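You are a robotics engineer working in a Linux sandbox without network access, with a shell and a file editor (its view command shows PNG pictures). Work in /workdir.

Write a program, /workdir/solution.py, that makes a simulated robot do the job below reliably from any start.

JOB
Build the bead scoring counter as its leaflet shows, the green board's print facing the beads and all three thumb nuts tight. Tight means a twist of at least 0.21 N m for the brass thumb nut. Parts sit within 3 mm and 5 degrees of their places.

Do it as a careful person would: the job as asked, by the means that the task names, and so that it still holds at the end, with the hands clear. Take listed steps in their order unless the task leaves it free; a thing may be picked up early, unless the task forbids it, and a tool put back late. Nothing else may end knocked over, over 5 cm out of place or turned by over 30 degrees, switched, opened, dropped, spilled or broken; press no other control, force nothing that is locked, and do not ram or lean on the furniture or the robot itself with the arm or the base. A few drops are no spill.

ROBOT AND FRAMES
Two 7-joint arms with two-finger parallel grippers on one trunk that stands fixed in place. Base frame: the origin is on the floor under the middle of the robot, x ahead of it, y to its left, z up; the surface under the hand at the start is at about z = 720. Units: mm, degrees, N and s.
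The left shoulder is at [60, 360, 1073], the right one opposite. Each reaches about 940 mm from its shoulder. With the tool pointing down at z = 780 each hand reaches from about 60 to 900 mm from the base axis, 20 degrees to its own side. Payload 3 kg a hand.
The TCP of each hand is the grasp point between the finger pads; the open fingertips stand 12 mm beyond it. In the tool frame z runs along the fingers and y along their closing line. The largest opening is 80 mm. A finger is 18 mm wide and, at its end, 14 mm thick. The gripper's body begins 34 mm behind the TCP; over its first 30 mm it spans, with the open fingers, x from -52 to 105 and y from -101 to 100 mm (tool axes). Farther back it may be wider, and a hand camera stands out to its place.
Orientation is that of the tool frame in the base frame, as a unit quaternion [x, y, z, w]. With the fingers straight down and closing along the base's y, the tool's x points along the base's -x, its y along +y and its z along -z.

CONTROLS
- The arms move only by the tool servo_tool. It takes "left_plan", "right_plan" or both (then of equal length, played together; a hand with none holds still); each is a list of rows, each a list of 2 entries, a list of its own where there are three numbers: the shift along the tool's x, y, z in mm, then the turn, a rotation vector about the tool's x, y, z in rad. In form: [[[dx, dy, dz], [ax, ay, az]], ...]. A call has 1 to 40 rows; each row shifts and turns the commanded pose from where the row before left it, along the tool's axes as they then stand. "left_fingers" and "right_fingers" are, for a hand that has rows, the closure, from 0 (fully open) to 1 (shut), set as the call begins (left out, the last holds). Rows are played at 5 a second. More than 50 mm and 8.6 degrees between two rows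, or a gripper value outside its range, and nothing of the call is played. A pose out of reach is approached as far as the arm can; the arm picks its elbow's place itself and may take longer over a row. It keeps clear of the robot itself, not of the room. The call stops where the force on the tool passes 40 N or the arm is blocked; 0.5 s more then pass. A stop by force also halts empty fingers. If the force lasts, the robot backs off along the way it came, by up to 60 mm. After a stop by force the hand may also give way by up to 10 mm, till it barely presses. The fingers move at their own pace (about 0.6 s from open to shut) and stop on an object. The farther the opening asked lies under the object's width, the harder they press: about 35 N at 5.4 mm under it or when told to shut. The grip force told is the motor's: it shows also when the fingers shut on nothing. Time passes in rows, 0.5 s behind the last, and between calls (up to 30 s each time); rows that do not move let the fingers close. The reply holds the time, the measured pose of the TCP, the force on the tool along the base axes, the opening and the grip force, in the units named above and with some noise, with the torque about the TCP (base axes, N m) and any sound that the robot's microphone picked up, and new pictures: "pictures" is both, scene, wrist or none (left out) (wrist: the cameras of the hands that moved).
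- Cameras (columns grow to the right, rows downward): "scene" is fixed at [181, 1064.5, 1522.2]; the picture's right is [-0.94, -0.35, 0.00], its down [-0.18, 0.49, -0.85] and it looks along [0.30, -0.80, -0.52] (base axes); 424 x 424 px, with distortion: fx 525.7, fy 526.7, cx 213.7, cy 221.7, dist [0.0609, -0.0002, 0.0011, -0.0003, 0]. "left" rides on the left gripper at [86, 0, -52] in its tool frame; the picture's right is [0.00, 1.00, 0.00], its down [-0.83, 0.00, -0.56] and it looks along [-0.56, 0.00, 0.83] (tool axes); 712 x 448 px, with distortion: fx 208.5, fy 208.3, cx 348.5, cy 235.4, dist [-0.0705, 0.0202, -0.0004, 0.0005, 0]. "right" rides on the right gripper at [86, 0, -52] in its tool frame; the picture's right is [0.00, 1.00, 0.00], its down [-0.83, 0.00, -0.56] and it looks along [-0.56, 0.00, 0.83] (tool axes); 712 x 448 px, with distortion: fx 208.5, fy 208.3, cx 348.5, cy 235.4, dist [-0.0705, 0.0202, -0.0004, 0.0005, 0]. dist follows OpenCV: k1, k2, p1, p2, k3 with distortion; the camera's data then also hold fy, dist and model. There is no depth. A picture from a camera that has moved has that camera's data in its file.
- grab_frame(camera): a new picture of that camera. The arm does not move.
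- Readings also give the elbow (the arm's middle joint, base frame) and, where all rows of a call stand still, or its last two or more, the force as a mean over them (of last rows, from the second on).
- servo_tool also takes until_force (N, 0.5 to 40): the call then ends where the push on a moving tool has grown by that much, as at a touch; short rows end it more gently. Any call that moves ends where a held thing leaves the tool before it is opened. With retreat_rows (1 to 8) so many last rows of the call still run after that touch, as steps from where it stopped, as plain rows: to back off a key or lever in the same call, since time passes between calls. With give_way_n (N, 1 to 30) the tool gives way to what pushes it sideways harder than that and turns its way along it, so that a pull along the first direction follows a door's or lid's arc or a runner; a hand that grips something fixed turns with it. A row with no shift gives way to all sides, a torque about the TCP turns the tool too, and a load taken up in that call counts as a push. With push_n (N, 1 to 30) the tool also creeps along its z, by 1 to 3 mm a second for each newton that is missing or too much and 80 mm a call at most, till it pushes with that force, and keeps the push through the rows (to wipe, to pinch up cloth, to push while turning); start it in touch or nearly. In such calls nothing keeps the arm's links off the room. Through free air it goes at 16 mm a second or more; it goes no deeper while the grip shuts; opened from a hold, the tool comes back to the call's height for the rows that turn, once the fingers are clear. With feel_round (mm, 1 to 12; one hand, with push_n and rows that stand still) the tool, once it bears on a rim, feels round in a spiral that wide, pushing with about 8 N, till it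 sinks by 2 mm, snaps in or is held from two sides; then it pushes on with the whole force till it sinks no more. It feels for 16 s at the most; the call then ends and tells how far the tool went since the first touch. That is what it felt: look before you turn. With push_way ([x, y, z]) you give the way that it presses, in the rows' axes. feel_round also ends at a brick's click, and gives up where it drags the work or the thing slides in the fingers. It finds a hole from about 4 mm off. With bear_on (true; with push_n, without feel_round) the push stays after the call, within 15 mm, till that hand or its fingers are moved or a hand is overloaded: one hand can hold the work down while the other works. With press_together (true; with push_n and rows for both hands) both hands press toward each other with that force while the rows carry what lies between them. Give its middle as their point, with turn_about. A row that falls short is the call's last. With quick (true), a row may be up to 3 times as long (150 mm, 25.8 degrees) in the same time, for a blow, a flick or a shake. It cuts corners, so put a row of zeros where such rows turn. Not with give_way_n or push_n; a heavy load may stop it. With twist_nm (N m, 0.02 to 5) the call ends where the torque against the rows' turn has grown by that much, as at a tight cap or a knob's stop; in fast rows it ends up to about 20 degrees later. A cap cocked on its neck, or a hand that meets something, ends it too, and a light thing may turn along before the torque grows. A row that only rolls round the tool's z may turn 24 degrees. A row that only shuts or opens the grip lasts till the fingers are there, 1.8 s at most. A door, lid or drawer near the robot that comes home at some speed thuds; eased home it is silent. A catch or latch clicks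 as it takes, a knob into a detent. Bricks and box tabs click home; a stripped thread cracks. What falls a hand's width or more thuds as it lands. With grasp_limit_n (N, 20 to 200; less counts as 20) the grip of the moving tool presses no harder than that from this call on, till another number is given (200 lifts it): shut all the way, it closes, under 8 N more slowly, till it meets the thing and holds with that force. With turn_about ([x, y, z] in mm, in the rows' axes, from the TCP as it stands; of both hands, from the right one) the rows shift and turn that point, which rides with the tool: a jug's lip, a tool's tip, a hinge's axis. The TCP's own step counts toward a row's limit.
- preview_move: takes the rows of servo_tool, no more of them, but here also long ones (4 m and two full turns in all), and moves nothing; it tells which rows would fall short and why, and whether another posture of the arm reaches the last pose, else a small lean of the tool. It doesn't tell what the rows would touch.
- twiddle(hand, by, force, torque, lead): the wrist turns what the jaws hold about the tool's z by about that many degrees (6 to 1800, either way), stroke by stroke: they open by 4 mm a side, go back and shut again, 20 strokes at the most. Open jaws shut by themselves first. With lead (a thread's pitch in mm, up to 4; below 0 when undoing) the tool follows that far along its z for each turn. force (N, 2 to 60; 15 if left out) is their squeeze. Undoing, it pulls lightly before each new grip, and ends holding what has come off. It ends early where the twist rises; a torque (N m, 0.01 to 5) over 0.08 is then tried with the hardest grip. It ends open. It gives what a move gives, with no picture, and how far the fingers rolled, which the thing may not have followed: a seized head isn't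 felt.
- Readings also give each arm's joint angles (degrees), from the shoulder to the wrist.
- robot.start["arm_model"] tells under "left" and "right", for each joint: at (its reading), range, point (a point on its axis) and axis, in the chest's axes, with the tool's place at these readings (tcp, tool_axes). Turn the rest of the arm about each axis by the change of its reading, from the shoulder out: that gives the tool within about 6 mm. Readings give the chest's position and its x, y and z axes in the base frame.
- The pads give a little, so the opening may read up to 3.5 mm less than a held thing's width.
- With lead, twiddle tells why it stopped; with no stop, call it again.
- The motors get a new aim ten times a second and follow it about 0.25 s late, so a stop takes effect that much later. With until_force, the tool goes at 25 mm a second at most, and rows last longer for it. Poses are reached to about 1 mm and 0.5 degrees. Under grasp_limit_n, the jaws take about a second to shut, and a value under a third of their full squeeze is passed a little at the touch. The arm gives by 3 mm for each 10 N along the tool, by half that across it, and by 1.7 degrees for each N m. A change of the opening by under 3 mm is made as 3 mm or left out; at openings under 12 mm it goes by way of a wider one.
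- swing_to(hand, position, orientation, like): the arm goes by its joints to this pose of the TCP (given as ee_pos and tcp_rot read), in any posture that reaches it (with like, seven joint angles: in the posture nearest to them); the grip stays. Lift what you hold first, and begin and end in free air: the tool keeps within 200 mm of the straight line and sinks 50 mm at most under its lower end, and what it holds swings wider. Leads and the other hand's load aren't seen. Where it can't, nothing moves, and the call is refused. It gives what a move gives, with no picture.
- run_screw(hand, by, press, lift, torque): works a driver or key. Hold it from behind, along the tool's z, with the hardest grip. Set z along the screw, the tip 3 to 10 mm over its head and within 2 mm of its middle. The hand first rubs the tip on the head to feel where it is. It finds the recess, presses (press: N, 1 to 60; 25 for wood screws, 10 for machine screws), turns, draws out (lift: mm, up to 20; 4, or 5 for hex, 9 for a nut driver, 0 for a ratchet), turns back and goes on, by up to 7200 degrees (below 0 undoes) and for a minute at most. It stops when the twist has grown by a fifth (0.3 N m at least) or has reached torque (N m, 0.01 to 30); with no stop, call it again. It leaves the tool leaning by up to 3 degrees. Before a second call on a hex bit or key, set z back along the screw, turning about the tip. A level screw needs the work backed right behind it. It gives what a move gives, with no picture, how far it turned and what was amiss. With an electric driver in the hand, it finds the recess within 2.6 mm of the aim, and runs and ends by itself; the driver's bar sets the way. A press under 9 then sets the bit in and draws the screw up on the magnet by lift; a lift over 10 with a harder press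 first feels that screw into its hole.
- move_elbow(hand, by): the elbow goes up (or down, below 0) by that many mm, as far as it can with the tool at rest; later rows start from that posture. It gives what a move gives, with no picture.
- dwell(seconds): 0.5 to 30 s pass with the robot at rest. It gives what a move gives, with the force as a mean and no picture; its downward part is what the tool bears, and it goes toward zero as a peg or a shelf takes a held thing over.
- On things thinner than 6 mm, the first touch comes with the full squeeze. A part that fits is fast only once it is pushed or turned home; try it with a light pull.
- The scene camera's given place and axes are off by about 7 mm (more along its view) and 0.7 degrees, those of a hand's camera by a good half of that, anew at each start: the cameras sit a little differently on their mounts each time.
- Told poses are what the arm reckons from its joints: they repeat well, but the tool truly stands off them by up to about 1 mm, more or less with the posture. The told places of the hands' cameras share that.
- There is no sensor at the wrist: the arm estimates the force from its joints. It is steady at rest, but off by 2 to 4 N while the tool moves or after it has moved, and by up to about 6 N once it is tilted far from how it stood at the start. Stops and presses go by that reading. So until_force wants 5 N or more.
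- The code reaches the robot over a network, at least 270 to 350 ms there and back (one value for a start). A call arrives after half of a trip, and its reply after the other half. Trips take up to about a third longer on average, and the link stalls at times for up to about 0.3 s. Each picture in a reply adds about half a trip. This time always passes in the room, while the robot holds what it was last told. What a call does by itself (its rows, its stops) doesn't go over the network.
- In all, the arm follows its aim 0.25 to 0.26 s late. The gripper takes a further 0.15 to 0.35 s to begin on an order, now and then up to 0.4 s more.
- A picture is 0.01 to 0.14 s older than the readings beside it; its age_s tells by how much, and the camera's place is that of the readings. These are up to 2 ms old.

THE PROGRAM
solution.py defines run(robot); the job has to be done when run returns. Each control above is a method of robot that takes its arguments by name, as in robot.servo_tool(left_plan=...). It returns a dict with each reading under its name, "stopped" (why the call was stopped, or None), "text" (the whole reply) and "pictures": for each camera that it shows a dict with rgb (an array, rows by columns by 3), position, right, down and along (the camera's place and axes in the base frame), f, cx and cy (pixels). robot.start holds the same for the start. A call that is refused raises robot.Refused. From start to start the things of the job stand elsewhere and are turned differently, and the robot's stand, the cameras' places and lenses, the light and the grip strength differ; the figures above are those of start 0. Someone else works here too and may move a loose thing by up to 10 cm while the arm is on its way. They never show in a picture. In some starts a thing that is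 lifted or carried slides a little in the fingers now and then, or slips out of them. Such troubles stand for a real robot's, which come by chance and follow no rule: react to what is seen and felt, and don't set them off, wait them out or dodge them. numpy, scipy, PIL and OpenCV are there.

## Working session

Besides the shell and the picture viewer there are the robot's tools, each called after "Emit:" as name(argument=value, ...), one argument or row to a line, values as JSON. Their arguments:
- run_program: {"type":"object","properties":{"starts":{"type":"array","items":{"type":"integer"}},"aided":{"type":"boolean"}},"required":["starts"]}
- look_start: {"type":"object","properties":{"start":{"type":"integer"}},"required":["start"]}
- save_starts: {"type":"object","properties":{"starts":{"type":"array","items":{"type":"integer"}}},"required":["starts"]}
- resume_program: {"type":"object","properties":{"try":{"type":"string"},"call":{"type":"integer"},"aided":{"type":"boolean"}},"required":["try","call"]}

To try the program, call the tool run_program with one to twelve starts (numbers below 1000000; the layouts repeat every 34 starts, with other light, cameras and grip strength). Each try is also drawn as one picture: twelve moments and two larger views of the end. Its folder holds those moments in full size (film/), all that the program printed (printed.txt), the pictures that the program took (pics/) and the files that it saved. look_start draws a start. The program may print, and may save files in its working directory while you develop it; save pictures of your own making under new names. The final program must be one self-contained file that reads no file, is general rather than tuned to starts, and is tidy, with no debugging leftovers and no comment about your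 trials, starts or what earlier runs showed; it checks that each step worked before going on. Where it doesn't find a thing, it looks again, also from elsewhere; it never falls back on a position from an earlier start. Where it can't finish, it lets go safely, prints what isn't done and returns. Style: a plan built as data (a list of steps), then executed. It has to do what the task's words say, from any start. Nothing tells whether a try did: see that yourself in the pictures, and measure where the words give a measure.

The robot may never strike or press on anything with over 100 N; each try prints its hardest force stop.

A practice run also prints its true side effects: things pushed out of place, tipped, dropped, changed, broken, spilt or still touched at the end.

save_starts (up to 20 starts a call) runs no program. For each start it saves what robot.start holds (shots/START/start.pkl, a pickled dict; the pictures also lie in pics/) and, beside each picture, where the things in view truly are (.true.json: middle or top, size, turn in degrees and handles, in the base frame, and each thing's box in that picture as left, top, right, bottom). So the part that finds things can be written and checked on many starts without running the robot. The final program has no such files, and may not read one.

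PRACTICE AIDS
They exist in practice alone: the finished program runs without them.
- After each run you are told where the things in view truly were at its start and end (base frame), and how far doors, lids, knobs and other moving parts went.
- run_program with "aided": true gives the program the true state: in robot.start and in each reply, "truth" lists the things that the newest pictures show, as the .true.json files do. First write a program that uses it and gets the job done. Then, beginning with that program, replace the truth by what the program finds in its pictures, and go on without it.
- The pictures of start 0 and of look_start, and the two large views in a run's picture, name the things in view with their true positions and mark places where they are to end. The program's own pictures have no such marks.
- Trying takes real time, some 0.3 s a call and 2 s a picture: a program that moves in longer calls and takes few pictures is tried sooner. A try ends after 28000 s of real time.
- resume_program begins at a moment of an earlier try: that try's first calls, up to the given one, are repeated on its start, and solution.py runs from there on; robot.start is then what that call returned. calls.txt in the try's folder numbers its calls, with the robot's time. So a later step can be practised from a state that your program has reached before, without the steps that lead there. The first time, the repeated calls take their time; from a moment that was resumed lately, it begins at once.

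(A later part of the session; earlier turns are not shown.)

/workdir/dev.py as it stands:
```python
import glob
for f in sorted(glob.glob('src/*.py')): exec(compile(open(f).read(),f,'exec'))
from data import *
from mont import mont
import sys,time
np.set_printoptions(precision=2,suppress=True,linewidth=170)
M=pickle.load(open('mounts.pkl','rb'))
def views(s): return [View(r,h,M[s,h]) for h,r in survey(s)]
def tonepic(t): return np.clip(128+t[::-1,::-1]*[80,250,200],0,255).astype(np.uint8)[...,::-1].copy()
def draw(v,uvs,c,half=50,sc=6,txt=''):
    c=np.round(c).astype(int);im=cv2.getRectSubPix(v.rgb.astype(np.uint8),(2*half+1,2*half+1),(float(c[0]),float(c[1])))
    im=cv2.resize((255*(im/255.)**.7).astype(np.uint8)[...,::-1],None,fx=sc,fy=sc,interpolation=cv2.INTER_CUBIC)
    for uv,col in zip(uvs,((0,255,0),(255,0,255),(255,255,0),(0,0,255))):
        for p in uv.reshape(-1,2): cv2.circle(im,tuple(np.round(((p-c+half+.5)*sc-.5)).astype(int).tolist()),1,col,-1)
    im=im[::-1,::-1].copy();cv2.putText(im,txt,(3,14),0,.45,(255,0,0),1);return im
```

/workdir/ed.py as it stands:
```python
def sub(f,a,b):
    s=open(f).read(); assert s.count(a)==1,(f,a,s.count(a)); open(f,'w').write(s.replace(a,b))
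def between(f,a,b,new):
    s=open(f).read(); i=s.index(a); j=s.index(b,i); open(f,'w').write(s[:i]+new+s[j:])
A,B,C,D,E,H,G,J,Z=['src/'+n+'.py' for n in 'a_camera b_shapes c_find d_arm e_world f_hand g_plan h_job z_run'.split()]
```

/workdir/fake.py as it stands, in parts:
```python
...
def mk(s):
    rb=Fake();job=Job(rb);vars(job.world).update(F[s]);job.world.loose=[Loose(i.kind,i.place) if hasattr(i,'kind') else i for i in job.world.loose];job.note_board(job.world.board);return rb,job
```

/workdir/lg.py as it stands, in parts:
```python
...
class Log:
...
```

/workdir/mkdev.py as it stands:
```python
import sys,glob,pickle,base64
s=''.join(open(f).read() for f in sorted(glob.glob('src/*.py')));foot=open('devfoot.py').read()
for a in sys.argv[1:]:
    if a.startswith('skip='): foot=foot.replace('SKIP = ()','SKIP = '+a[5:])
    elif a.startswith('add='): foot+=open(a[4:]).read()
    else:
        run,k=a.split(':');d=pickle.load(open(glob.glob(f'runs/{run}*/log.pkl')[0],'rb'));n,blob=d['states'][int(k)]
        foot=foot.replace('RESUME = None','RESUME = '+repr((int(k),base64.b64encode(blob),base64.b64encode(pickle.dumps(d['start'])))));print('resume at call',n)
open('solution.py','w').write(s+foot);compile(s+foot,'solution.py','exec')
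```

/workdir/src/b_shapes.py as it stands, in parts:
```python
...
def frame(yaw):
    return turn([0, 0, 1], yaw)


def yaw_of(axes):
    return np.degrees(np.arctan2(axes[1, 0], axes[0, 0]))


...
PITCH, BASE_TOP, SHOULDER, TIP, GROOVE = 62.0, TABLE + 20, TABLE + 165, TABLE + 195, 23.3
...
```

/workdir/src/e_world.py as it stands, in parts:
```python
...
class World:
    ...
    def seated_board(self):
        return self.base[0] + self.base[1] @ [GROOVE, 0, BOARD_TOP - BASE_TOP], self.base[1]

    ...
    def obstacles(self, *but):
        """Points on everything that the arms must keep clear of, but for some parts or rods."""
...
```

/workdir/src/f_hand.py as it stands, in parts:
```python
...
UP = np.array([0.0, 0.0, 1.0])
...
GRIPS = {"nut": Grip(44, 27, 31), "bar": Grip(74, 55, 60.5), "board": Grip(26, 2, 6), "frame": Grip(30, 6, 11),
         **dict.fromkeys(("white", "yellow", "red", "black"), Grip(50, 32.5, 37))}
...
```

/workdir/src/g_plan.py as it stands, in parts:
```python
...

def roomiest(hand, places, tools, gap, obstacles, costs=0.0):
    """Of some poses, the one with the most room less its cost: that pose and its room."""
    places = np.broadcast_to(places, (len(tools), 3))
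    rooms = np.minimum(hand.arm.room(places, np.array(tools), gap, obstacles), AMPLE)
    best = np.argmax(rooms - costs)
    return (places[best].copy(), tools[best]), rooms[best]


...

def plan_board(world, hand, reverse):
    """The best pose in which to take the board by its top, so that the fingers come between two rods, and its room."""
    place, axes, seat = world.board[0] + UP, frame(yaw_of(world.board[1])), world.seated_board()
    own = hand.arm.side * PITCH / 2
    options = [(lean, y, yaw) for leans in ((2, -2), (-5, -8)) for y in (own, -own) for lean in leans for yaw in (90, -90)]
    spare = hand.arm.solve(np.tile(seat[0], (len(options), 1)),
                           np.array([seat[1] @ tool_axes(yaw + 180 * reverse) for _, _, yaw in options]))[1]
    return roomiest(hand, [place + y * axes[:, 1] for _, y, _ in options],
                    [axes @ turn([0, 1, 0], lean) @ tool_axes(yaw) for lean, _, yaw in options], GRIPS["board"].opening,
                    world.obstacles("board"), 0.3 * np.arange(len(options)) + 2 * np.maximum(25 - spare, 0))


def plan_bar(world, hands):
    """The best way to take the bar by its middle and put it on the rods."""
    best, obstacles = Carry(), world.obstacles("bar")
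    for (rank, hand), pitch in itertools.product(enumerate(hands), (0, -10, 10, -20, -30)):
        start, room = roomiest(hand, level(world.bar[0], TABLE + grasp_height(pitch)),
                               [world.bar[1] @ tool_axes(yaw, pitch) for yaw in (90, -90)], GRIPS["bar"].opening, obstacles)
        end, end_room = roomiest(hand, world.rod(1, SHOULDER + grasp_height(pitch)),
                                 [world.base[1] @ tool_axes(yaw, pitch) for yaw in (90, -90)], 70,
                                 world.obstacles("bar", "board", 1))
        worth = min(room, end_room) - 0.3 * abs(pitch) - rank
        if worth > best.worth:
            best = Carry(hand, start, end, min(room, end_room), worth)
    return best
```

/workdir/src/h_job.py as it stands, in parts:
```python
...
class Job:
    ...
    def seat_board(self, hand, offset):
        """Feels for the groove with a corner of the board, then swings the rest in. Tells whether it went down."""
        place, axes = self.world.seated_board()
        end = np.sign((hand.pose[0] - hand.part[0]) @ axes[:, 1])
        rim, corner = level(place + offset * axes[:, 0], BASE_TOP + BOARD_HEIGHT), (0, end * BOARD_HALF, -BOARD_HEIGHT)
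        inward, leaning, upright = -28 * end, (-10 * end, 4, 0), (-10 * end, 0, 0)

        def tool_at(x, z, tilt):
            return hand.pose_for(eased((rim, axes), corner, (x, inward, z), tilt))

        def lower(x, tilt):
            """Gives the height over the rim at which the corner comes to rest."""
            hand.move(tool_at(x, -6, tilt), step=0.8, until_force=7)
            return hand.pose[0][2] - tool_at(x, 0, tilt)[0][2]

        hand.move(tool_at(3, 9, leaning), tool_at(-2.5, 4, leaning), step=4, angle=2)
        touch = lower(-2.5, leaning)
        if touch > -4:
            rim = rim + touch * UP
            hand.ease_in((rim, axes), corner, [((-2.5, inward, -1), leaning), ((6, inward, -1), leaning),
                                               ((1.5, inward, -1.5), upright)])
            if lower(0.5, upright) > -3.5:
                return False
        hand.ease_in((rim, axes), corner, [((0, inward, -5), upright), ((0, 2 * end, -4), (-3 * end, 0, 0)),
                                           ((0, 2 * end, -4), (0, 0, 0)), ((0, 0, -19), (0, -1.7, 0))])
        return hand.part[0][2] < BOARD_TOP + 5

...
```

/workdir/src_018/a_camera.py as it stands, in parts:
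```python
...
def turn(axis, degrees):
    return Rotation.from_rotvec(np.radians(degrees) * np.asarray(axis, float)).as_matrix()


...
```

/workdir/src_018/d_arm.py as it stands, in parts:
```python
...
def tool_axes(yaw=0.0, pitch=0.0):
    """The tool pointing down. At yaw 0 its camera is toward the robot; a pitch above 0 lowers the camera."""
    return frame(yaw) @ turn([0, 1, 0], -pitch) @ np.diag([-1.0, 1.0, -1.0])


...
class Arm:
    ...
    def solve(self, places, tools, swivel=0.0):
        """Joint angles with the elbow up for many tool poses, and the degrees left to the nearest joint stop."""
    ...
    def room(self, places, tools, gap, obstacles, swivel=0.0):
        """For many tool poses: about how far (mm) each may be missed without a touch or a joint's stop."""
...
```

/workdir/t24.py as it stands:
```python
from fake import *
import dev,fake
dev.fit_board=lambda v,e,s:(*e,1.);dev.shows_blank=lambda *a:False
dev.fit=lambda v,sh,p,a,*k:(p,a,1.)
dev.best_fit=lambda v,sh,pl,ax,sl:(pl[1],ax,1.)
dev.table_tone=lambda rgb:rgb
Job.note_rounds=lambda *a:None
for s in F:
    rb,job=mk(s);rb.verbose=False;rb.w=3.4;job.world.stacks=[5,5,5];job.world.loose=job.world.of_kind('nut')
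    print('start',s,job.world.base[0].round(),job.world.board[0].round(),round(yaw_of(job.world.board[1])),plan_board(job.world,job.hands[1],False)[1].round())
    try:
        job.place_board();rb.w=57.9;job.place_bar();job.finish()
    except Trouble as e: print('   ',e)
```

```bash
cd /workdir && cat > t25.py <<'E'
from fake import *
rb,job=mk(7);w=job.world;hand=job.hands[1]
place, axes = w.board[0] + UP, frame(yaw_of(w.board[1]))
print(w.board[0],hand.arm.points[0])
for y in (-31,31,0):
  for lean in (2,-2,-5,-8,-12):
    for yaw in (90,):
        p,t=place+y*axes[:,1],axes @ turn([0, 1, 0], lean) @ tool_axes(yaw)
        a,sp=hand.arm.solve(p[None],t[None]);print(y,lean,yaw,a[0].round(),sp.round(),hand.arm.room(p[None],t[None],26,w.obstacles('board')).round(), hand.arm.solve((p+[0,0,55])[None],t[None])[1].round())
E
python t25.py
```

```text
[ 860.61 -216.71  883.5 ] [  60.1 -360.  1072.9]
-31 2 90 [  8.  82.  -0.  20.  -0.  88. -99.] [-1.] [-99.] [-1.]
-31 -2 90 [  8.  74.   0.  27.   0.  77. -99.] [-0.] [-99.] [-1.]
-31 -5 90 [  8.  66.   0.  43.   1.  66. -99.] [16.] [32.] [12.]
-31 -8 90 [   8.   61.    0.   52.    1.   59. -100.] [25.] [40.] [23.]
-31 -12 90 [   8.   57.    0.   60.    2.   51. -101.] [33.] [40.] [32.]
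31 2 90 [ 12.  78.   0.  20.  -0.  84. -95.] [-1.] [-99.] [-1.]
31 -2 90 [ 12.  67.   0.  39.   0.  72. -95.] [12.] [24.] [5.]
31 -5 90 [ 12.  62.   0.  50.   0.  63. -95.] [23.] [40.] [21.]
31 -8 90 [ 12.  58.   0.  57.   1.  56. -95.] [30.] [40.] [29.]
31 -12 90 [ 12.  55.   0.  64.   1.  49. -96.] [37.] [40.] [36.]
0 2 90 [ 10.  78.   0.  20.  -0.  84. -97.] [-1.] [-99.] [-1.]
0 -2 90 [ 10.  71.   0.  33.   0.  74. -97.] [6.] [12.] [-0.]
0 -5 90 [ 10.  63.   0.  47.   1.  64. -97.] [20.] [40.] [18.]
0 -8 90 [ 10.  59.   0.  55.   1.  57. -98.] [28.] [40.] [26.]
0 -12 90 [ 10.  56.   0.  63.   2.  49. -98.] [36.] [40.] [35.]
```

```bash
cd /workdir && python - <<'EOF'
from ed import *
between(G,'def plan_board','def plan_bar','''def plan_board(world, hand, reverse):
    """The best pose in which to take the board by its top, so that the fingers come between two rods, and its room."""
    (seat, seat_axes), own = world.seated_board(), hand.arm.side * PITCH / 2
    axes, way = frame(yaw_of(world.board[1])), -1 if reverse else 1
    options = list(itertools.product((2, -2, -5, -8), (own, -own), (90, -90)))
    spare = hand.arm.solve(np.array([seat + seat_axes @ [15, way * y, 25] for _, y, _ in options]),
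                           np.array([seat_axes @ turn(entry_tilt(way * np.sign(y)), 1) @ tool_axes(way * yaw)
                                     for _, y, yaw in options]))[1]
    return roomiest(hand, [world.board[0] + UP + y * axes[:, 1] for _, y, _ in options],
                    [axes @ turn([0, 1, 0], lean) @ tool_axes(yaw) for lean, _, yaw in options], GRIPS["board"].opening,
                    world.obstacles("board"), 0.3 * np.arange(len(options)) + 2 * np.maximum(12 - spare, 0))


''')
sub(G,'def roomiest','''def entry_tilt(end, lean=4):
    """How the board is turned to meet its groove with the corner at one end first."""
    return -10 * end, lean, 0


def roomiest''')
sub(J,'(-10 * end, 4, 0), (-10 * end, 0, 0)','entry_tilt(end), entry_tilt(end, 0)')
EOF
sed -i 's/plan_board(job.world,job.hands\[1\],False)\[1\].round()/[(lean_and_yaw(p[1]),(p[0]-job.world.board[0]).round(),round(r)) for p,r in [plan_board(job.world,job.hands[1],False)]]/' t24.py; python t24.py 2>&1 | cut -c1-190; python mkdev.py "skip=tuple(range(2,18))"
```

```text
start 0 [650.  12. 740.] [ 772. -233.  884.] 2 [((array([-0.08,  2.  ,  0.  ]), np.float64(92.39556432686702)), array([  1., -31.,   1.]), 20)]
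start 1 [ 600. -138.  740.] [ 765. -368.  884.] 12 [((array([-0.42,  1.95,  0.  ]), np.float64(102.18244635702673)), array([  7., -30.,   1.]), 20)]
start 2 [600. -38. 740.] [ 757. -280.  884.] -3 [((array([0.09, 2.  , 0.  ]), np.float64(87.29991039873255)), array([ -1., -31.,   1.]), 20)]
start 3 [600. -87. 740.] [ 770. -314.  884.] 11 [((array([-0.38,  1.96,  0.  ]), np.float64(101.04108395032239)), array([  6., -30.,   1.]), 20)]
start 5 [600. -88. 740.] [ 703. -328.  884.] 0 [((array([0.01, 2.  , 0.  ]), np.float64(89.72508108951408)), array([ -0., -31.,   1.]), 20)]
start 7 [700.  12. 740.] [ 861. -217.  884.] 17 [((array([ 1.46, -4.78,  0.  ]), np.float64(106.97266723994628)), array([  9., -30.,   1.]), 20)]
start 8 [600.  12. 740.] [ 735. -219.  884.] 10 [((array([-0.35,  1.97,  0.  ]), np.float64(100.02809453317971)), array([  5., -31.,   1.]), 20)]
start 12 [600.  12. 740.] [ 781. -141.  884.] 4 [((array([-0.15,  1.99,  0.  ]), np.float64(94.38185992987657)), array([  2., -31.,   1.]), 20)]
start 13 [600.  12. 740.] [ 748. -181.  884.] 14 [((array([-0.49,  1.94,  0.  ]), np.float64(104.23579493592766)), array([  8., -30.,   1.]), 20)]
start 16 [700. -39. 740.] [ 844. -251.  884.] -12 [((array([0.4 , 1.96, 0.  ]), np.float64(78.43834935044984)), array([ -6., -30.,   1.]), 20)]
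start 19 [ 650. -138.  740.] [ 792. -358.  884.] 18 [((array([-0.62,  1.9 ,  0.  ]), np.float64(108.18541114247647)), array([ 10., -29.,   1.]), 20)]
start 24 [650. -38. 740.] [ 824. -283.  884.] 6 [((array([-0.22,  1.99,  0.  ]), np.float64(96.35528197914623)), array([  3., -31.,   1.]), 20)]
```

```bash
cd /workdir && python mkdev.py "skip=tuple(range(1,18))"
```

```text
(no output)
```

Emit:
run_program(
  starts=[2,3,7,12,16,19,27,30],
)

```text
start 2: the program ran to its end; ended at 560 s after 215 calls; force stops 0; side effects: none; picture: runs/019_start2/film.png
truly, at the start (base frame, mm): white score bead middle [631.0, 133.0, 730.0], turned -102.0 degrees; white score bead middle [522.0, 158.0, 730.0], turned 115.0 degrees; white score bead middle [745.0, -106.0, 730.0], turned 150.0 degrees; white score bead middle [773.0, 85.0, 730.0], turned -83.0 degrees; black score bead middle [419.0, 19.0, 730.0], turned -61.0 degrees; yellow score bead middle [681.0, -82.0, 730.0], turned -157.0 degrees; yellow score bead middle [358.0, -237.0, 730.0], turned 126.0 degrees; yellow score bead middle [365.0, 211.0, 730.0], turned 85.0 degrees; yellow score bead middle [674.0, 70.0, 730.0], turned 2.0 degrees; black score bead middle [461.0, -160.0, 730.0], turned -124.0 degrees; red score bead middle [512.0, 17.0, 730.0], turned 160.0 degrees; red score bead middle [752.0, 182.0, 730.0], turned -133.0 degrees; red score bead middle [483.0, -224.0, 730.0], turned 141.0 degrees; red score bead middle [745.0, 24.0, 730.0], turned 21.0 degrees; black score bead middle [377.0, 94.0, 730.0], turned -129.0 degrees; green back board middle [759.0, -280.0, 803.0], turned -94.0 degrees
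truly, at the end (base frame, mm): white score bead middle [631.0, 133.0, 730.0], turned -102.0 degrees; white score bead middle [522.0, 158.0, 730.0], turned 115.0 degrees; white score bead middle [745.0, -106.0, 730.0], turned 150.0 degrees; white score bead middle [773.0, 85.0, 730.0], turned -83.0 degrees; black score bead middle [419.0, 19.0, 730.0], turned -61.0 degrees; yellow score bead middle [681.0, -82.0, 730.0], turned -157.0 degrees; yellow score bead middle [358.0, -237.0, 730.0], turned 126.0 degrees; yellow score bead middle [365.0, 211.0, 730.0], turned 85.0 degrees; yellow score bead middle [674.0, 70.0, 730.0], turned 2.0 degrees; black score bead middle [461.0, -160.0, 730.0], turned -124.0 degrees; red score bead middle [512.0, 17.0, 730.0], turned 160.0 degrees; red score bead middle [752.0, 182.0, 730.0], turned -133.0 degrees; red score bead middle [483.0, -224.0, 730.0], turned 141.0 degrees; red score bead middle [745.0, 24.0, 730.0], turned 21.0 degrees; black score bead middle [377.0, 94.0, 730.0], turned -129.0 degrees; green back board middle [623.0, -37.0, 804.0], turned -90.0 degrees
The counter is built.
calls 215 t 559.7 heard []

start 3: the program ran to its end; ended at 232 s after 85 calls; force stops 0; side effects: none; picture: runs/019_start3/film.png
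truly, at the start (base frame, mm): white score bead middle [617.0, 92.0, 730.0], turned 2.0 degrees; white score bead middle [465.0, -179.0, 730.0], turned 6.0 degrees; white score bead middle [683.0, -117.0, 730.0], turned 36.0 degrees; white score bead middle [358.0, -100.0, 730.0], turned -118.0 degrees; black score bead middle [700.0, -37.0, 730.0], turned -128.0 degrees; yellow score bead middle [766.0, -89.0, 730.0], turned -173.0 degrees; yellow score bead middle [333.0, -194.0, 730.0], turned 92.0 degrees; yellow score bead middle [337.0, 135.0, 730.0], turned -126.0 degrees; yellow score bead middle [689.0, 224.0, 730.0], turned 85.0 degrees; black score bead middle [616.0, 160.0, 730.0], turned 178.0 degrees; red score bead middle [799.0, 145.0, 730.0], turned -98.0 degrees; red score bead middle [359.0, 56.0, 730.0], turned -65.0 degrees; red score bead middle [415.0, -289.0, 730.0], turned 175.0 degrees; red score bead middle [703.0, 55.0, 730.0], turned -104.0 degrees; black score bead middle [427.0, 6.0, 730.0], turned -48.0 degrees; green back board middle [772.0, -312.0, 803.0], turned -80.0 degrees
truly, at the end (base frame, mm): white score bead middle [617.0, 92.0, 730.0], turned 2.0 degrees; white score bead middle [465.0, -179.0, 730.0], turned 6.0 degrees; white score bead middle [683.0, -117.0, 730.0], turned 36.0 degrees; white score bead middle [358.0, -100.0, 730.0], turned -118.0 degrees; black score bead middle [700.0, -37.0, 730.0], turned -128.0 degrees; yellow score bead middle [766.0, -89.0, 730.0], turned -173.0 degrees; yellow score bead middle [333.0, -194.0, 730.0], turned 92.0 degrees; yellow score bead middle [337.0, 135.0, 730.0], turned -126.0 degrees; yellow score bead middle [689.0, 224.0, 730.0], turned 85.0 degrees; black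 score bead middle [616.0, 160.0, 730.0], turned 178.0 degrees; red score bead middle [799.0, 145.0, 730.0], turned -98.0 degrees; red score bead middle [359.0, 56.0, 730.0], turned -65.0 degrees; red score bead middle [415.0, -289.0, 730.0], turned 175.0 degrees; red score bead middle [703.0, 55.0, 730.0], turned -104.0 degrees; black score bead middle [427.0, 6.0, 730.0], turned -48.0 degrees; green back board middle [619.0, -88.0, 804.0], turned -90.0 degrees
bar on the rods: the bar has been moved
bar on the rods: no hand gets at the bar
bar on the rods: no hand gets at the bar
bar on the rods: no hand gets at the bar
Not done: bar on the rods; nut tight on the left rod; nut tight on the middle rod; nut tight on the right rod; check the counter
calls 85 t 231.8 heard []

start 7: the program ran to its end; ended at 488 s after 184 calls; force stops 0; side effects: none; picture: runs/019_start7/film.png
truly, at the start (base frame, mm): white score bead middle [505.0, 0.0, 730.0], turned -124.0 degrees; white score bead middle [615.0, -5.0, 730.0], turned 96.0 degrees; white score bead middle [490.0, 226.0, 730.0], turned 165.0 degrees; white score bead middle [722.0, 169.0, 730.0], turned 114.0 degrees; black score bead middle [761.0, 306.0, 730.0], turned -173.0 degrees; yellow score bead middle [849.0, -51.0, 730.0], turned -104.0 degrees; yellow score bead middle [543.0, -263.0, 730.0], turned 16.0 degrees; yellow score bead middle [553.0, 195.0, 730.0], turned 64.0 degrees; yellow score bead middle [781.0, 118.0, 730.0], turned 81.0 degrees; black score bead middle [577.0, 104.0, 730.0], turned 138.0 degrees; red score bead middle [416.0, 175.0, 730.0], turned 3.0 degrees; red score bead middle [598.0, 286.0, 730.0], turned -122.0 degrees; red score bead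 middle [606.0, -166.0, 730.0], turned -172.0 degrees; red score bead middle [833.0, 248.0, 730.0], turned -58.0 degrees; black score bead middle [712.0, 228.0, 730.0], turned 5.0 degrees; green back board middle [864.0, -215.0, 803.0], turned -75.0 degrees
truly, at the end (base frame, mm): white score bead middle [505.0, 0.0, 730.0], turned -124.0 degrees; white score bead middle [615.0, -5.0, 730.0], turned 96.0 degrees; white score bead middle [490.0, 226.0, 730.0], turned 165.0 degrees; white score bead middle [722.0, 169.0, 730.0], turned 114.0 degrees; black score bead middle [761.0, 306.0, 730.0], turned -173.0 degrees; yellow score bead middle [849.0, -51.0, 730.0], turned -104.0 degrees; yellow score bead middle [543.0, -263.0, 730.0], turned 16.0 degrees; yellow score bead middle [553.0, 195.0, 730.0], turned 64.0 degrees; yellow score bead middle [781.0, 118.0, 730.0], turned 81.0 degrees; black score bead middle [577.0, 104.0, 730.0], turned 138.0 degrees; red score bead middle [416.0, 175.0, 730.0], turned 3.0 degrees; red score bead middle [598.0, 286.0, 730.0], turned -122.0 degrees; red score bead middle [606.0, -166.0, 730.0], turned -172.0 degrees; red score bead middle [833.0, 248.0, 730.0], turned -58.0 degrees; black score bead middle [712.0, 228.0, 730.0], turned 5.0 degrees; green back board middle [719.0, 11.0, 804.0], turned -90.0 degrees
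nut tight on the right rod: no hand gets at the nut
nut tight on the right rod: no hand gets at the nut
nut tight on the right rod: no hand gets at the nut
nut tight on the right rod: no hand gets at the nut
Not done: nut tight on the right rod; check the counter
calls 184 t 487.9 heard []

start 12: the program ran to its end; ended at 592 s after 217 calls; force stops 0; side effects: none; picture: runs/019_start12/film.png
truly, at the start (base frame, mm): white score bead middle [521.0, -42.0, 730.0], turned 149.0 degrees; white score bead middle [386.0, 7.0, 730.0], turned -116.0 degrees; white score bead middle [600.0, 208.0, 730.0], turned 22.0 degrees; white score bead middle [756.0, 147.0, 730.0], turned -21.0 degrees; black score bead middle [700.0, -33.0, 730.0], turned 158.0 degrees; yellow score bead middle [511.0, 31.0, 730.0], turned 35.0 degrees; yellow score bead middle [535.0, -235.0, 730.0], turned -40.0 degrees; yellow score bead middle [532.0, 175.0, 730.0], turned -79.0 degrees; yellow score bead middle [677.0, 177.0, 730.0], turned 75.0 degrees; black score bead middle [504.0, 242.0, 730.0], turned -24.0 degrees; red score bead middle [367.0, 98.0, 730.0], turned -4.0 degrees; red score bead middle [594.0, 322.0, 730.0], turned -98.0 degrees; red score bead middle [682.0, 103.0, 730.0], turned -51.0 degrees; red score bead middle [431.0, 131.0, 730.0], turned 176.0 degrees; black score bead middle [762.0, -5.0, 730.0], turned -23.0 degrees; green back board middle [784.0, -140.0, 803.0], turned -87.0 degrees
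truly, at the end (base frame, mm): white score bead middle [521.0, -42.0, 730.0], turned 149.0 degrees; white score bead middle [386.0, 7.0, 730.0], turned -116.0 degrees; white score bead middle [600.0, 208.0, 730.0], turned 22.0 degrees; white score bead middle [756.0, 147.0, 730.0], turned -21.0 degrees; black score bead middle [700.0, -33.0, 730.0], turned 158.0 degrees; yellow score bead middle [511.0, 31.0, 730.0], turned 35.0 degrees; yellow score bead middle [535.0, -235.0, 730.0], turned -40.0 degrees; yellow score bead middle [532.0, 175.0, 730.0], turned -79.0 degrees; yellow score bead middle [677.0, 177.0, 730.0], turned 75.0 degrees; black score bead middle [504.0, 242.0, 730.0], turned -24.0 degrees; red score bead middle [367.0, 98.0, 730.0], turned -4.0 degrees; red score bead middle [594.0, 322.0, 730.0], turned -98.0 degrees; red score bead middle [682.0, 103.0, 730.0], turned -51.0 degrees; red score bead middle [431.0, 131.0, 730.0], turned 176.0 degrees; black score bead middle [762.0, -5.0, 730.0], turned -23.0 degrees; green back board middle [627.0, 12.0, 804.0], turned -90.0 degrees
The counter is built.
calls 217 t 592.1 heard []

start 16: the program ran to its end; ended at 553 s after 218 calls; force stops 1, the hardest at 50 N; side effects: none; picture: runs/019_start16/film.png
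truly, at the start (base frame, mm): white score bead middle [782.0, -109.0, 730.0], turned -81.0 degrees; white score bead middle [472.0, 209.0, 730.0], turned -77.0 degrees; white score bead middle [861.0, 43.0, 730.0], turned -176.0 degrees; white score bead middle [779.0, 72.0, 730.0], turned -36.0 degrees; black score bead middle [530.0, -8.0, 730.0], turned 150.0 degrees; yellow score bead middle [541.0, -297.0, 730.0], turned -12.0 degrees; yellow score bead middle [513.0, -175.0, 730.0], turned 147.0 degrees; yellow score bead middle [863.0, -42.0, 730.0], turned 28.0 degrees; yellow score bead middle [580.0, -74.0, 730.0], turned -64.0 degrees; black score bead middle [715.0, 110.0, 730.0], turned 71.0 degrees; red score bead middle [683.0, 186.0, 730.0], turned 56.0 degrees; red score bead middle [615.0, 263.0, 730.0], turned 107.0 degrees; red score bead middle [634.0, -193.0, 730.0], turned 173.0 degrees; red score bead middle [599.0, 51.0, 730.0], turned -3.0 degrees; black score bead middle [611.0, 162.0, 730.0], turned -5.0 degrees; green back board middle [846.0, -251.0, 803.0], turned -103.0 degrees
truly, at the end (base frame, mm): white score bead middle [782.0, -109.0, 730.0], turned -81.0 degrees; white score bead middle [472.0, 209.0, 730.0], turned -77.0 degrees; white score bead middle [861.0, 43.0, 730.0], turned -176.0 degrees; white score bead middle [779.0, 72.0, 730.0], turned -36.0 degrees; black score bead middle [530.0, -8.0, 730.0], turned 150.0 degrees; yellow score bead middle [541.0, -297.0, 730.0], turned -12.0 degrees; yellow score bead middle [513.0, -175.0, 730.0], turned 147.0 degrees; yellow score bead middle [863.0, -42.0, 730.0], turned 28.0 degrees; yellow score bead middle [580.0, -74.0, 730.0], turned -64.0 degrees; black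 score bead middle [715.0, 110.0, 730.0], turned 71.0 degrees; red score bead middle [683.0, 186.0, 730.0], turned 56.0 degrees; red score bead middle [615.0, 263.0, 730.0], turned 107.0 degrees; red score bead middle [634.0, -193.0, 730.0], turned 173.0 degrees; red score bead middle [599.0, 51.0, 730.0], turned -3.0 degrees; black score bead middle [611.0, 162.0, 730.0], turned -5.0 degrees; green back board middle [719.0, -38.0, 804.0], turned -90.0 degrees
nut tight on the middle rod: it is not there
nut tight on the right rod: stopped in row 10 (right hand): the force on the tool passed its limit at 50 N (the readings are from after the stop) (hand on the other arm); the commanded pose is now the measured one
nut tight on the right rod: the arm fell short
nut tight on the right rod: the arm fell short
nut tight on the right rod: the arm fell short
Not done: nut tight on the right rod; check the counter
calls 218 t 552.4 heard []

start 19: the program ran to its end; ended at 771 s after 261 calls; force stops 0; side effects: none; picture: runs/019_start19/film.png
truly, at the start (base frame, mm): white score bead middle [519.0, -123.0, 730.0], turned 77.0 degrees; white score bead middle [542.0, 73.0, 730.0], turned 19.0 degrees; white score bead middle [723.0, 46.0, 730.0], turned 38.0 degrees; white score bead middle [448.0, 40.0, 730.0], turned 37.0 degrees; black score bead middle [539.0, 151.0, 730.0], turned 171.0 degrees; yellow score bead middle [341.0, -292.0, 730.0], turned 8.0 degrees; yellow score bead middle [835.0, -102.0, 730.0], turned -48.0 degrees; yellow score bead middle [864.0, 86.0, 730.0], turned -63.0 degrees; yellow score bead middle [585.0, -1.0, 730.0], turned 51.0 degrees; black score bead middle [427.0, -110.0, 730.0], turned -154.0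 degrees; red score bead middle [735.0, -30.0, 730.0], turned 117.0 degrees; red score bead middle [663.0, 148.0, 730.0], turned -57.0 degrees; red score bead middle [544.0, -241.0, 730.0], turned -175.0 degrees; red score bead middle [811.0, -33.0, 730.0], turned -6.0 degrees; black score bead middle [509.0, -43.0, 730.0], turned 167.0 degrees; green back board middle [796.0, -355.0, 803.0], turned -73.0 degrees
truly, at the end (base frame, mm): white score bead middle [519.0, -123.0, 730.0], turned 77.0 degrees; white score bead middle [542.0, 73.0, 730.0], turned 19.0 degrees; white score bead middle [723.0, 46.0, 730.0], turned 38.0 degrees; white score bead middle [448.0, 40.0, 730.0], turned 37.0 degrees; black score bead middle [539.0, 151.0, 730.0], turned 171.0 degrees; yellow score bead middle [341.0, -292.0, 730.0], turned 8.0 degrees; yellow score bead middle [835.0, -102.0, 730.0], turned -48.0 degrees; yellow score bead middle [864.0, 86.0, 730.0], turned -63.0 degrees; yellow score bead middle [585.0, -1.0, 730.0], turned 51.0 degrees; black score bead middle [427.0, -110.0, 730.0], turned -154.0 degrees; red score bead middle [735.0, -30.0, 730.0], turned 117.0 degrees; red score bead middle [663.0, 148.0, 730.0], turned -57.0 degrees; red score bead middle [544.0, -241.0, 730.0], turned -175.0 degrees; red score bead middle [811.0, -33.0, 730.0], turned -6.0 degrees; black score bead middle [509.0, -43.0, 730.0], turned 167.0 degrees; green back board middle [677.0, -139.0, 804.0], turned -90.0 degrees
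nut tight on the middle rod: it is not there
nut tight on the right rod: it is not there
nut tight on the right rod: it is not there
nut tight on the right rod: it is not there
nut tight on the right rod: it is not there
Not done: nut tight on the right rod; check the counter
calls 261 t 770.9 heard []

start 27: the program ran to its end; ended at 710 s after 252 calls; force stops 0; side effects: none; picture: runs/019_start27/film.png
truly, at the start (base frame, mm): white score bead middle [759.0, 212.0, 730.0], turned 97.0 degrees; white score bead middle [625.0, 338.0, 730.0], turned 50.0 degrees; white score bead middle [732.0, 143.0, 730.0], turned 154.0 degrees; white score bead middle [827.0, 309.0, 730.0], turned -48.0 degrees; black score bead middle [837.0, -1.0, 730.0], turned 92.0 degrees; yellow score bead middle [536.0, -291.0, 730.0], turned -15.0 degrees; yellow score bead middle [774.0, -111.0, 730.0], turned -20.0 degrees; yellow score bead middle [641.0, 191.0, 730.0], turned 71.0 degrees; yellow score bead middle [562.0, 257.0, 730.0], turned 67.0 degrees; black score bead middle [726.0, 32.0, 730.0], turned 20.0 degrees; red score bead middle [813.0, 82.0, 730.0], turned 169.0 degrees; red score bead middle [503.0, 250.0, 730.0], turned 88.0 degrees; red score bead middle [557.0, -71.0, 730.0], turned 153.0 degrees; red score bead middle [733.0, 312.0, 730.0], turned -109.0 degrees; black score bead middle [501.0, 68.0, 730.0], turned -23.0 degrees; green back board middle [837.0, -167.0, 803.0], turned -90.0 degrees
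truly, at the end (base frame, mm): white score bead middle [759.0, 212.0, 730.0], turned 97.0 degrees; white score bead middle [625.0, 338.0, 730.0], turned 50.0 degrees; white score bead middle [732.0, 143.0, 730.0], turned 154.0 degrees; white score bead middle [827.0, 309.0, 730.0], turned -48.0 degrees; black score bead middle [837.0, -1.0, 730.0], turned 92.0 degrees; yellow score bead middle [536.0, -291.0, 730.0], turned -15.0 degrees; yellow score bead middle [774.0, -111.0, 730.0], turned -20.0 degrees; yellow score bead middle [641.0, 191.0, 730.0], turned 71.0 degrees; yellow score bead middle [562.0, 257.0, 730.0], turned 67.0 degrees; black score bead middle [726.0, 32.0, 730.0], turned 20.0 degrees; red score bead middle [813.0, 82.0, 730.0], turned 169.0 degrees; red score bead middle [503.0, 250.0, 730.0], turned 88.0 degrees; red score bead middle [557.0, -71.0, 730.0], turned 153.0 degrees; red score bead middle [733.0, 312.0, 730.0], turned -109.0 degrees; black score bead middle [501.0, 68.0, 730.0], turned -23.0 degrees; green back board middle [669.0, 11.0, 804.0], turned -90.0 degrees
board in the groove: the arm fell short
The counter is built.
calls 252 t 709.3 heard []

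start 30: the program ran to its end; ended at 534 s after 194 calls; force stops 0; side effects: none; picture: runs/019_start30/film.png
truly, at the start (base frame, mm): white score bead middle [704.0, 127.0, 730.0], turned 132.0 degrees; white score bead middle [563.0, 99.0, 730.0], turned 76.0 degrees; white score bead middle [782.0, 5.0, 730.0], turned -154.0 degrees; white score bead middle [782.0, 186.0, 730.0], turned 130.0 degrees; black score bead middle [440.0, 18.0, 730.0], turned 78.0 degrees; yellow score bead middle [802.0, -101.0, 730.0], turned -73.0 degrees; yellow score bead middle [623.0, -201.0, 730.0], turned 177.0 degrees; yellow score bead middle [602.0, 178.0, 730.0], turned 164.0 degrees; yellow score bead middle [408.0, 126.0, 730.0], turned 78.0 degrees; black score bead middle [513.0, -97.0, 730.0], turned 68.0 degrees; red score bead middle [576.0, -26.0, 730.0], turned 88.0 degrees; red score bead middle [467.0, 116.0, 730.0], turned 154.0 degrees; red score bead middle [635.0, 109.0, 730.0], turned -14.0 degrees; red score bead middle [594.0, 258.0, 730.0], turned -97.0 degrees; black score bead middle [735.0, -69.0, 730.0], turned 29.0 degrees; green back board middle [785.0, -280.0, 803.0], turned -91.0 degrees
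truly, at the end (base frame, mm): white score bead middle [704.0, 127.0, 730.0], turned 132.0 degrees; white score bead middle [563.0, 99.0, 730.0], turned 76.0 degrees; white score bead middle [782.0, 5.0, 730.0], turned -154.0 degrees; white score bead middle [782.0, 186.0, 730.0], turned 130.0 degrees; black score bead middle [440.0, 18.0, 730.0], turned 78.0 degrees; yellow score bead middle [802.0, -101.0, 730.0], turned -73.0 degrees; yellow score bead middle [623.0, -201.0, 730.0], turned 177.0 degrees; yellow score bead middle [602.0, 178.0, 730.0], turned 164.0 degrees; yellow score bead middle [408.0, 126.0, 730.0], turned 78.0 degrees; black score bead middle [513.0, -97.0, 730.0], turned 68.0 degrees; red score bead middle [576.0, -26.0, 730.0], turned 88.0 degrees; red score bead middle [467.0, 116.0, 730.0], turned 154.0 degrees; red score bead middle [635.0, 109.0, 730.0], turned -14.0 degrees; red score bead middle [594.0, 258.0, 730.0], turned -97.0 degrees; black score bead middle [735.0, -69.0, 730.0], turned 29.0 degrees; green back board middle [677.0, -39.0, 804.0], turned -90.0 degrees
The counter is built.
calls 194 t 533.8 heard []
```

```bash
cd /workdir && ls -la runs/019_start2 && cat > t26.py <<'E'
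from lg import *
for s in sys.argv[2:]:
    L=Log(f'{sys.argv[1]}_start{s}');print('start',s)
    ks=sorted(L.states);first={k:next(e for e in L.log.values() if e['step']==k) for k in ks if any(e['step']==k for e in L.log.values())};last=L.log[max(L.log)]
    seq=list(first.values())+[last]
    print('  ',[(a['step'],round(b['reply']['time_s']-a['reply']['time_s']),round(b['real']-a['real']),round(b['cpu']-a['cpu'])) for a,b in zip(seq,seq[1:])])
    for n,e in L.log.items():
        if 'seat_board' in e['stack']:
            r=e['reply'];print('  ',n,e['stack'][2],r['right_ee_pos'],r['right_force'],r['right_wrist_torque'],(r['stopped'] or '')[:25])
E
python t26.py 019 2 3 7 12 16 19 27 30
```

```text
total 6332
drwxr-xr-x  4 agent agent    4096 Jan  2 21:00 .
drwxr-xr-x 46 agent agent    4096 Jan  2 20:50 ..
-rw-r--r--  1 agent agent    4806 Jan  1  1970 calls.txt
drwxr-xr-x  2 agent agent    4096 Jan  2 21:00 film
-rw-r--r--  1 agent agent 1162585 Jan  1  1970 film.png
-rw-r--r--  1 agent agent 5203855 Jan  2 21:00 log.pkl
drwxr-xr-x  2 agent agent    4096 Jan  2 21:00 pics
-rw-r--r--  1 agent agent      49 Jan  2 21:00 printed.txt
-rw-r--r--  1 agent agent   83116 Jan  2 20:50 solution.py
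start 2
   [(0, 70, 83, 18), (18, 52, 43, 1), (19, 33, 33, 0), (20, 142, 169, 1), (21, 126, 130, 1), (22, 126, 153, 1), (23, 8, 4, 0)]
   24 move [630.8, -70.9, 909.8] [0.4, 0.5, 0.4] [-0.2, 0.1, 0.14] 
   25 lower [631.8, -70.6, 899.2] [-0.5, 1.3, -1.1] [-0.35, -0.1, 0.0] 
   26 ease_in [623.3, -70.3, 900.5] [0.2, 0.8, -2.0] [-0.23, -0.11, 0.09] 
   27 ease_in [623.0, -79.7, 898.1] [2.4, 1.0, 0.5] [0.09, 0.27, -0.09] 
   28 ease_in [623.5, -71.8, 896.5] [1.3, -0.3, -0.2] [0.06, 0.09, 0.11] 
   29 ease_in [619.3, -70.3, 885.8] [1.3, -1.3, 0.6] [0.07, 0.1, 0.01] stopped in row 11 (right 
start 3
   [(0, 72, 87, 17), (18, 54, 44, 1), (19, 103, 55, 3)]
   24 move [632.6, -117.8, 909.7] [0.3, 1.0, -0.4] [-0.3, 0.02, 0.1] 
   25 lower [632.1, -117.6, 899.7] [1.0, 1.5, -0.4] [-0.33, -0.08, 0.17] 
   26 ease_in [623.5, -117.5, 901.0] [1.7, 1.0, 0.6] [-0.21, 0.1, 0.04] 
   27 ease_in [622.5, -127.6, 898.0] [0.1, 1.7, -1.5] [0.08, 0.05, 0.03] 
   28 ease_in [623.3, -119.9, 895.2] [0.5, 1.0, -0.2] [-0.18, 0.01, 0.12] 
   29 ease_in [619.6, -118.5, 885.8] [0.4, -0.1, -0.3] [-0.02, 0.03, -0.03] stopped in row 11 (right 
start 7
   [(0, 72, 90, 18), (18, 60, 50, 1), (19, 33, 34, 0), (20, 123, 131, 1), (21, 137, 146, 7), (22, 60, 48, 20)]
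   24 move [731.4, -19.6, 908.3] [1.2, 0.5, 0.0] [0.08, -0.11, -0.04] 
   25 lower [732.5, -19.3, 905.7] [1.4, 0.0, -0.8] [0.05, -0.12, -0.19] stopped in row 11 (right 
   26 ease_in [730.7, -19.2, 905.6] [2.1, 0.8, 1.1] [-0.01, 0.08, -0.18] 
   27 ease_in [739.2, -18.5, 905.8] [0.5, 0.2, -1.2] [0.02, 0.01, -0.21] 
   28 ease_in [723.3, -19.1, 903.5] [0.9, 0.0, -1.2] [0.13, -0.1, -0.13] 
   29 lower [722.6, -19.1, 899.3] [0.0, -0.1, -0.4] [0.07, -0.06, -0.16] 
   30 ease_in [722.7, -18.9, 900.4] [1.0, -1.0, -0.7] [0.18, 0.04, -0.17] 
   31 ease_in [722.4, -27.9, 898.5] [0.6, 0.4, -1.4] [0.32, -0.11, -0.07] 
   32 ease_in [722.6, -20.3, 895.9] [0.2, 0.3, -0.4] [-0.03, -0.06, 0.04] 
   33 ease_in [718.8, -18.7, 884.8] [-0.2, -4.8, 6.8] [0.25, 0.25, -0.03] 
start 12
   [(0, 70, 88, 16), (18, 52, 43, 1), (19, 32, 32, 0), (20, 135, 143, 1), (21, 128, 143, 2), (22, 169, 171, 2), (23, 5, 2, 0)]
   24 move [631.7, -19.6, 911.7] [0.3, 0.2, -2.0] [-0.12, 0.2, -0.1] 
   25 lower [632.5, -19.8, 901.1] [-0.3, 0.4, -1.4] [-0.23, 0.04, -0.09] 
   26 ease_in [623.7, -19.2, 903.3] [-0.3, -0.1, -2.3] [-0.06, 0.13, -0.09] 
   27 ease_in [623.8, -28.6, 899.5] [0.6, 0.5, -2.7] [0.05, 0.25, -0.15] 
   28 ease_in [623.4, -20.7, 896.9] [0.3, -0.9, -3.3] [0.1, 0.16, -0.09] 
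   29 ease_in [619.1, -18.5, 886.7] [-0.7, -0.2, -0.4] [-0.2, 0.06, -0.12] stopped in row 11 (right 
start 16
   [(0, 71, 90, 17), (18, 52, 45, 1), (19, 32, 29, 0), (20, 128, 135, 1), (21, 163, 161, 1), (22, 104, 63, 10)]
   24 move [731.6, -70.3, 911.4] [-0.2, -0.3, -1.5] [-0.06, 0.0, -0.06] 
   25 lower [732.1, -70.2, 900.7] [0.0, -0.7, -1.6] [-0.16, 0.0, 0.17] 
   26 ease_in [723.3, -69.2, 902.4] [1.2, -0.5, -2.4] [0.0, 0.23, 0.0] 
   27 ease_in [722.6, -79.3, 899.5] [-0.2, 0.7, -1.3] [0.05, 0.18, 0.06] 
   28 ease_in [723.0, -71.3, 897.4] [0.5, 1.3, -2.1] [0.03, -0.04, 0.12] 
   29 ease_in [719.1, -69.7, 886.3] [-0.2, 1.7, 0.7] [-0.07, 0.0, 0.03] stopped in row 11 (right 
start 19
   [(0, 72, 89, 17), (18, 53, 45, 1), (19, 32, 29, 0), (20, 133, 128, 3), (21, 176, 160, 6), (22, 302, 188, 35)]
   25 move [682.4, -169.7, 911.4] [-1.7, -0.6, -2.6] [0.0, -0.05, -0.11] 
   26 lower [683.2, -169.2, 900.9] [-1.5, 0.1, -1.2] [-0.26, -0.05, -0.04] 
   27 ease_in [673.5, -169.0, 901.8] [-0.3, 0.2, -0.4] [-0.3, -0.02, -0.15] 
   28 ease_in [673.9, -178.4, 898.8] [-2.0, -0.1, -1.9] [0.02, -0.11, -0.13] 
   29 ease_in [673.9, -170.6, 897.3] [-1.7, -0.8, -2.3] [-0.1, 0.16, -0.07] 
   30 ease_in [669.6, -168.8, 886.0] [-1.5, -1.4, -0.1] [0.09, -0.09, -0.2] stopped in row 11 (right 
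start 27
   [(0, 72, 89, 19), (18, 190, 140, 3), (19, 37, 35, 0), (20, 133, 136, 1), (21, 131, 132, 1), (22, 141, 146, 1), (23, 3, 1, 0)]
   24 move [681.4, -20.2, 911.9] [0.4, -0.8, 0.6] [0.07, -0.02, 0.14] 
   25 lower [681.8, -19.2, 901.2] [-0.7, -0.5, 0.2] [-0.11, -0.16, 0.24] 
   26 ease_in [672.9, -20.1, 902.1] [-0.1, 1.5, 0.3] [-0.19, -0.11, 0.06] 
   27 ease_in [673.1, -29.0, 899.9] [0.1, 1.6, -0.7] [-0.08, -0.05, 0.04] 
   28 ease_in [673.1, -21.1, 897.0] [-0.3, 2.3, 2.2] [0.06, -0.28, 0.06] 
   29 ease_in [668.8, -19.2, 886.9] [-1.3, -0.5, 9.3] [-0.21, -0.14, -0.04] 
   66 move [447.5, -127.2, 935.3] [-0.3, 1.5, 2.5] [-0.25, -0.14, -0.03] 
   67 lower [447.5, -127.1, 935.3] [-0.3, 1.6, 2.7] [-0.25, -0.14, -0.03] 
   68 ease_in [447.5, -127.2, 935.3] [-0.3, 1.1, 2.6] [-0.15, -0.13, 0.01] 
   69 ease_in [447.6, -127.1, 935.3] [-0.2, -0.3, 2.1] [-0.01, -0.1, 0.05] 
   70 ease_in [447.5, -127.2, 935.3] [-0.3, 0.0, 2.2] [-0.04, -0.11, 0.04] 
   71 ease_in [447.5, -127.2, 935.3] [-0.9, -0.2, 1.7] [-0.13, -0.13, 0.0] stopped in row 11 (left h
   74 move [447.5, -127.1, 935.3] [-2.4, 0.1, 1.4] [-0.21, -0.32, 0.04] 
   75 lower [447.5, -127.2, 935.3] [-2.4, -0.1, 1.4] [-0.2, -0.33, 0.04] 
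   76 ease_in [447.5, -127.1, 935.3] [-0.9, -0.3, 3.2] [-0.19, -0.15, 0.1] 
   77 ease_in [447.5, -127.2, 935.3] [-1.0, -0.6, 1.9] [-0.11, -0.19, 0.12] 
   78 ease_in [447.6, -127.2, 935.3] [-0.4, -0.7, 1.1] [-0.07, -0.2, 0.1] 
   79 ease_in [447.5, -127.2, 935.3] [-0.6, -0.8, 0.9] [-0.05, -0.21, 0.1] stopped in row 11 (left h
start 30
   [(0, 72, 91, 18), (18, 53, 45, 1), (19, 32, 29, 0), (20, 124, 122, 1), (21, 120, 129, 1), (22, 121, 139, 1), (23, 9, 5, 0)]
   24 move [681.5, -69.6, 910.3] [-0.9, -0.3, -2.2] [0.0, -0.01, 0.02] 
   25 lower [681.3, -68.8, 900.3] [-0.3, 0.2, -3.0] [0.0, 0.01, 0.07] 
   26 ease_in [671.9, -68.8, 901.3] [-0.1, 0.6, -1.8] [-0.01, 0.14, -0.05] 
   27 ease_in [671.7, -78.9, 898.6] [0.0, 0.7, -3.5] [-0.06, 0.03, 0.05] 
   28 ease_in [672.1, -70.1, 896.5] [-0.3, 0.5, -2.5] [0.19, 0.05, 0.0] 
   29 ease_in [668.6, -68.9, 885.9] [-0.7, -1.0, -0.4] [-0.03, -0.04, -0.06] stopped in row 11 (right 
```

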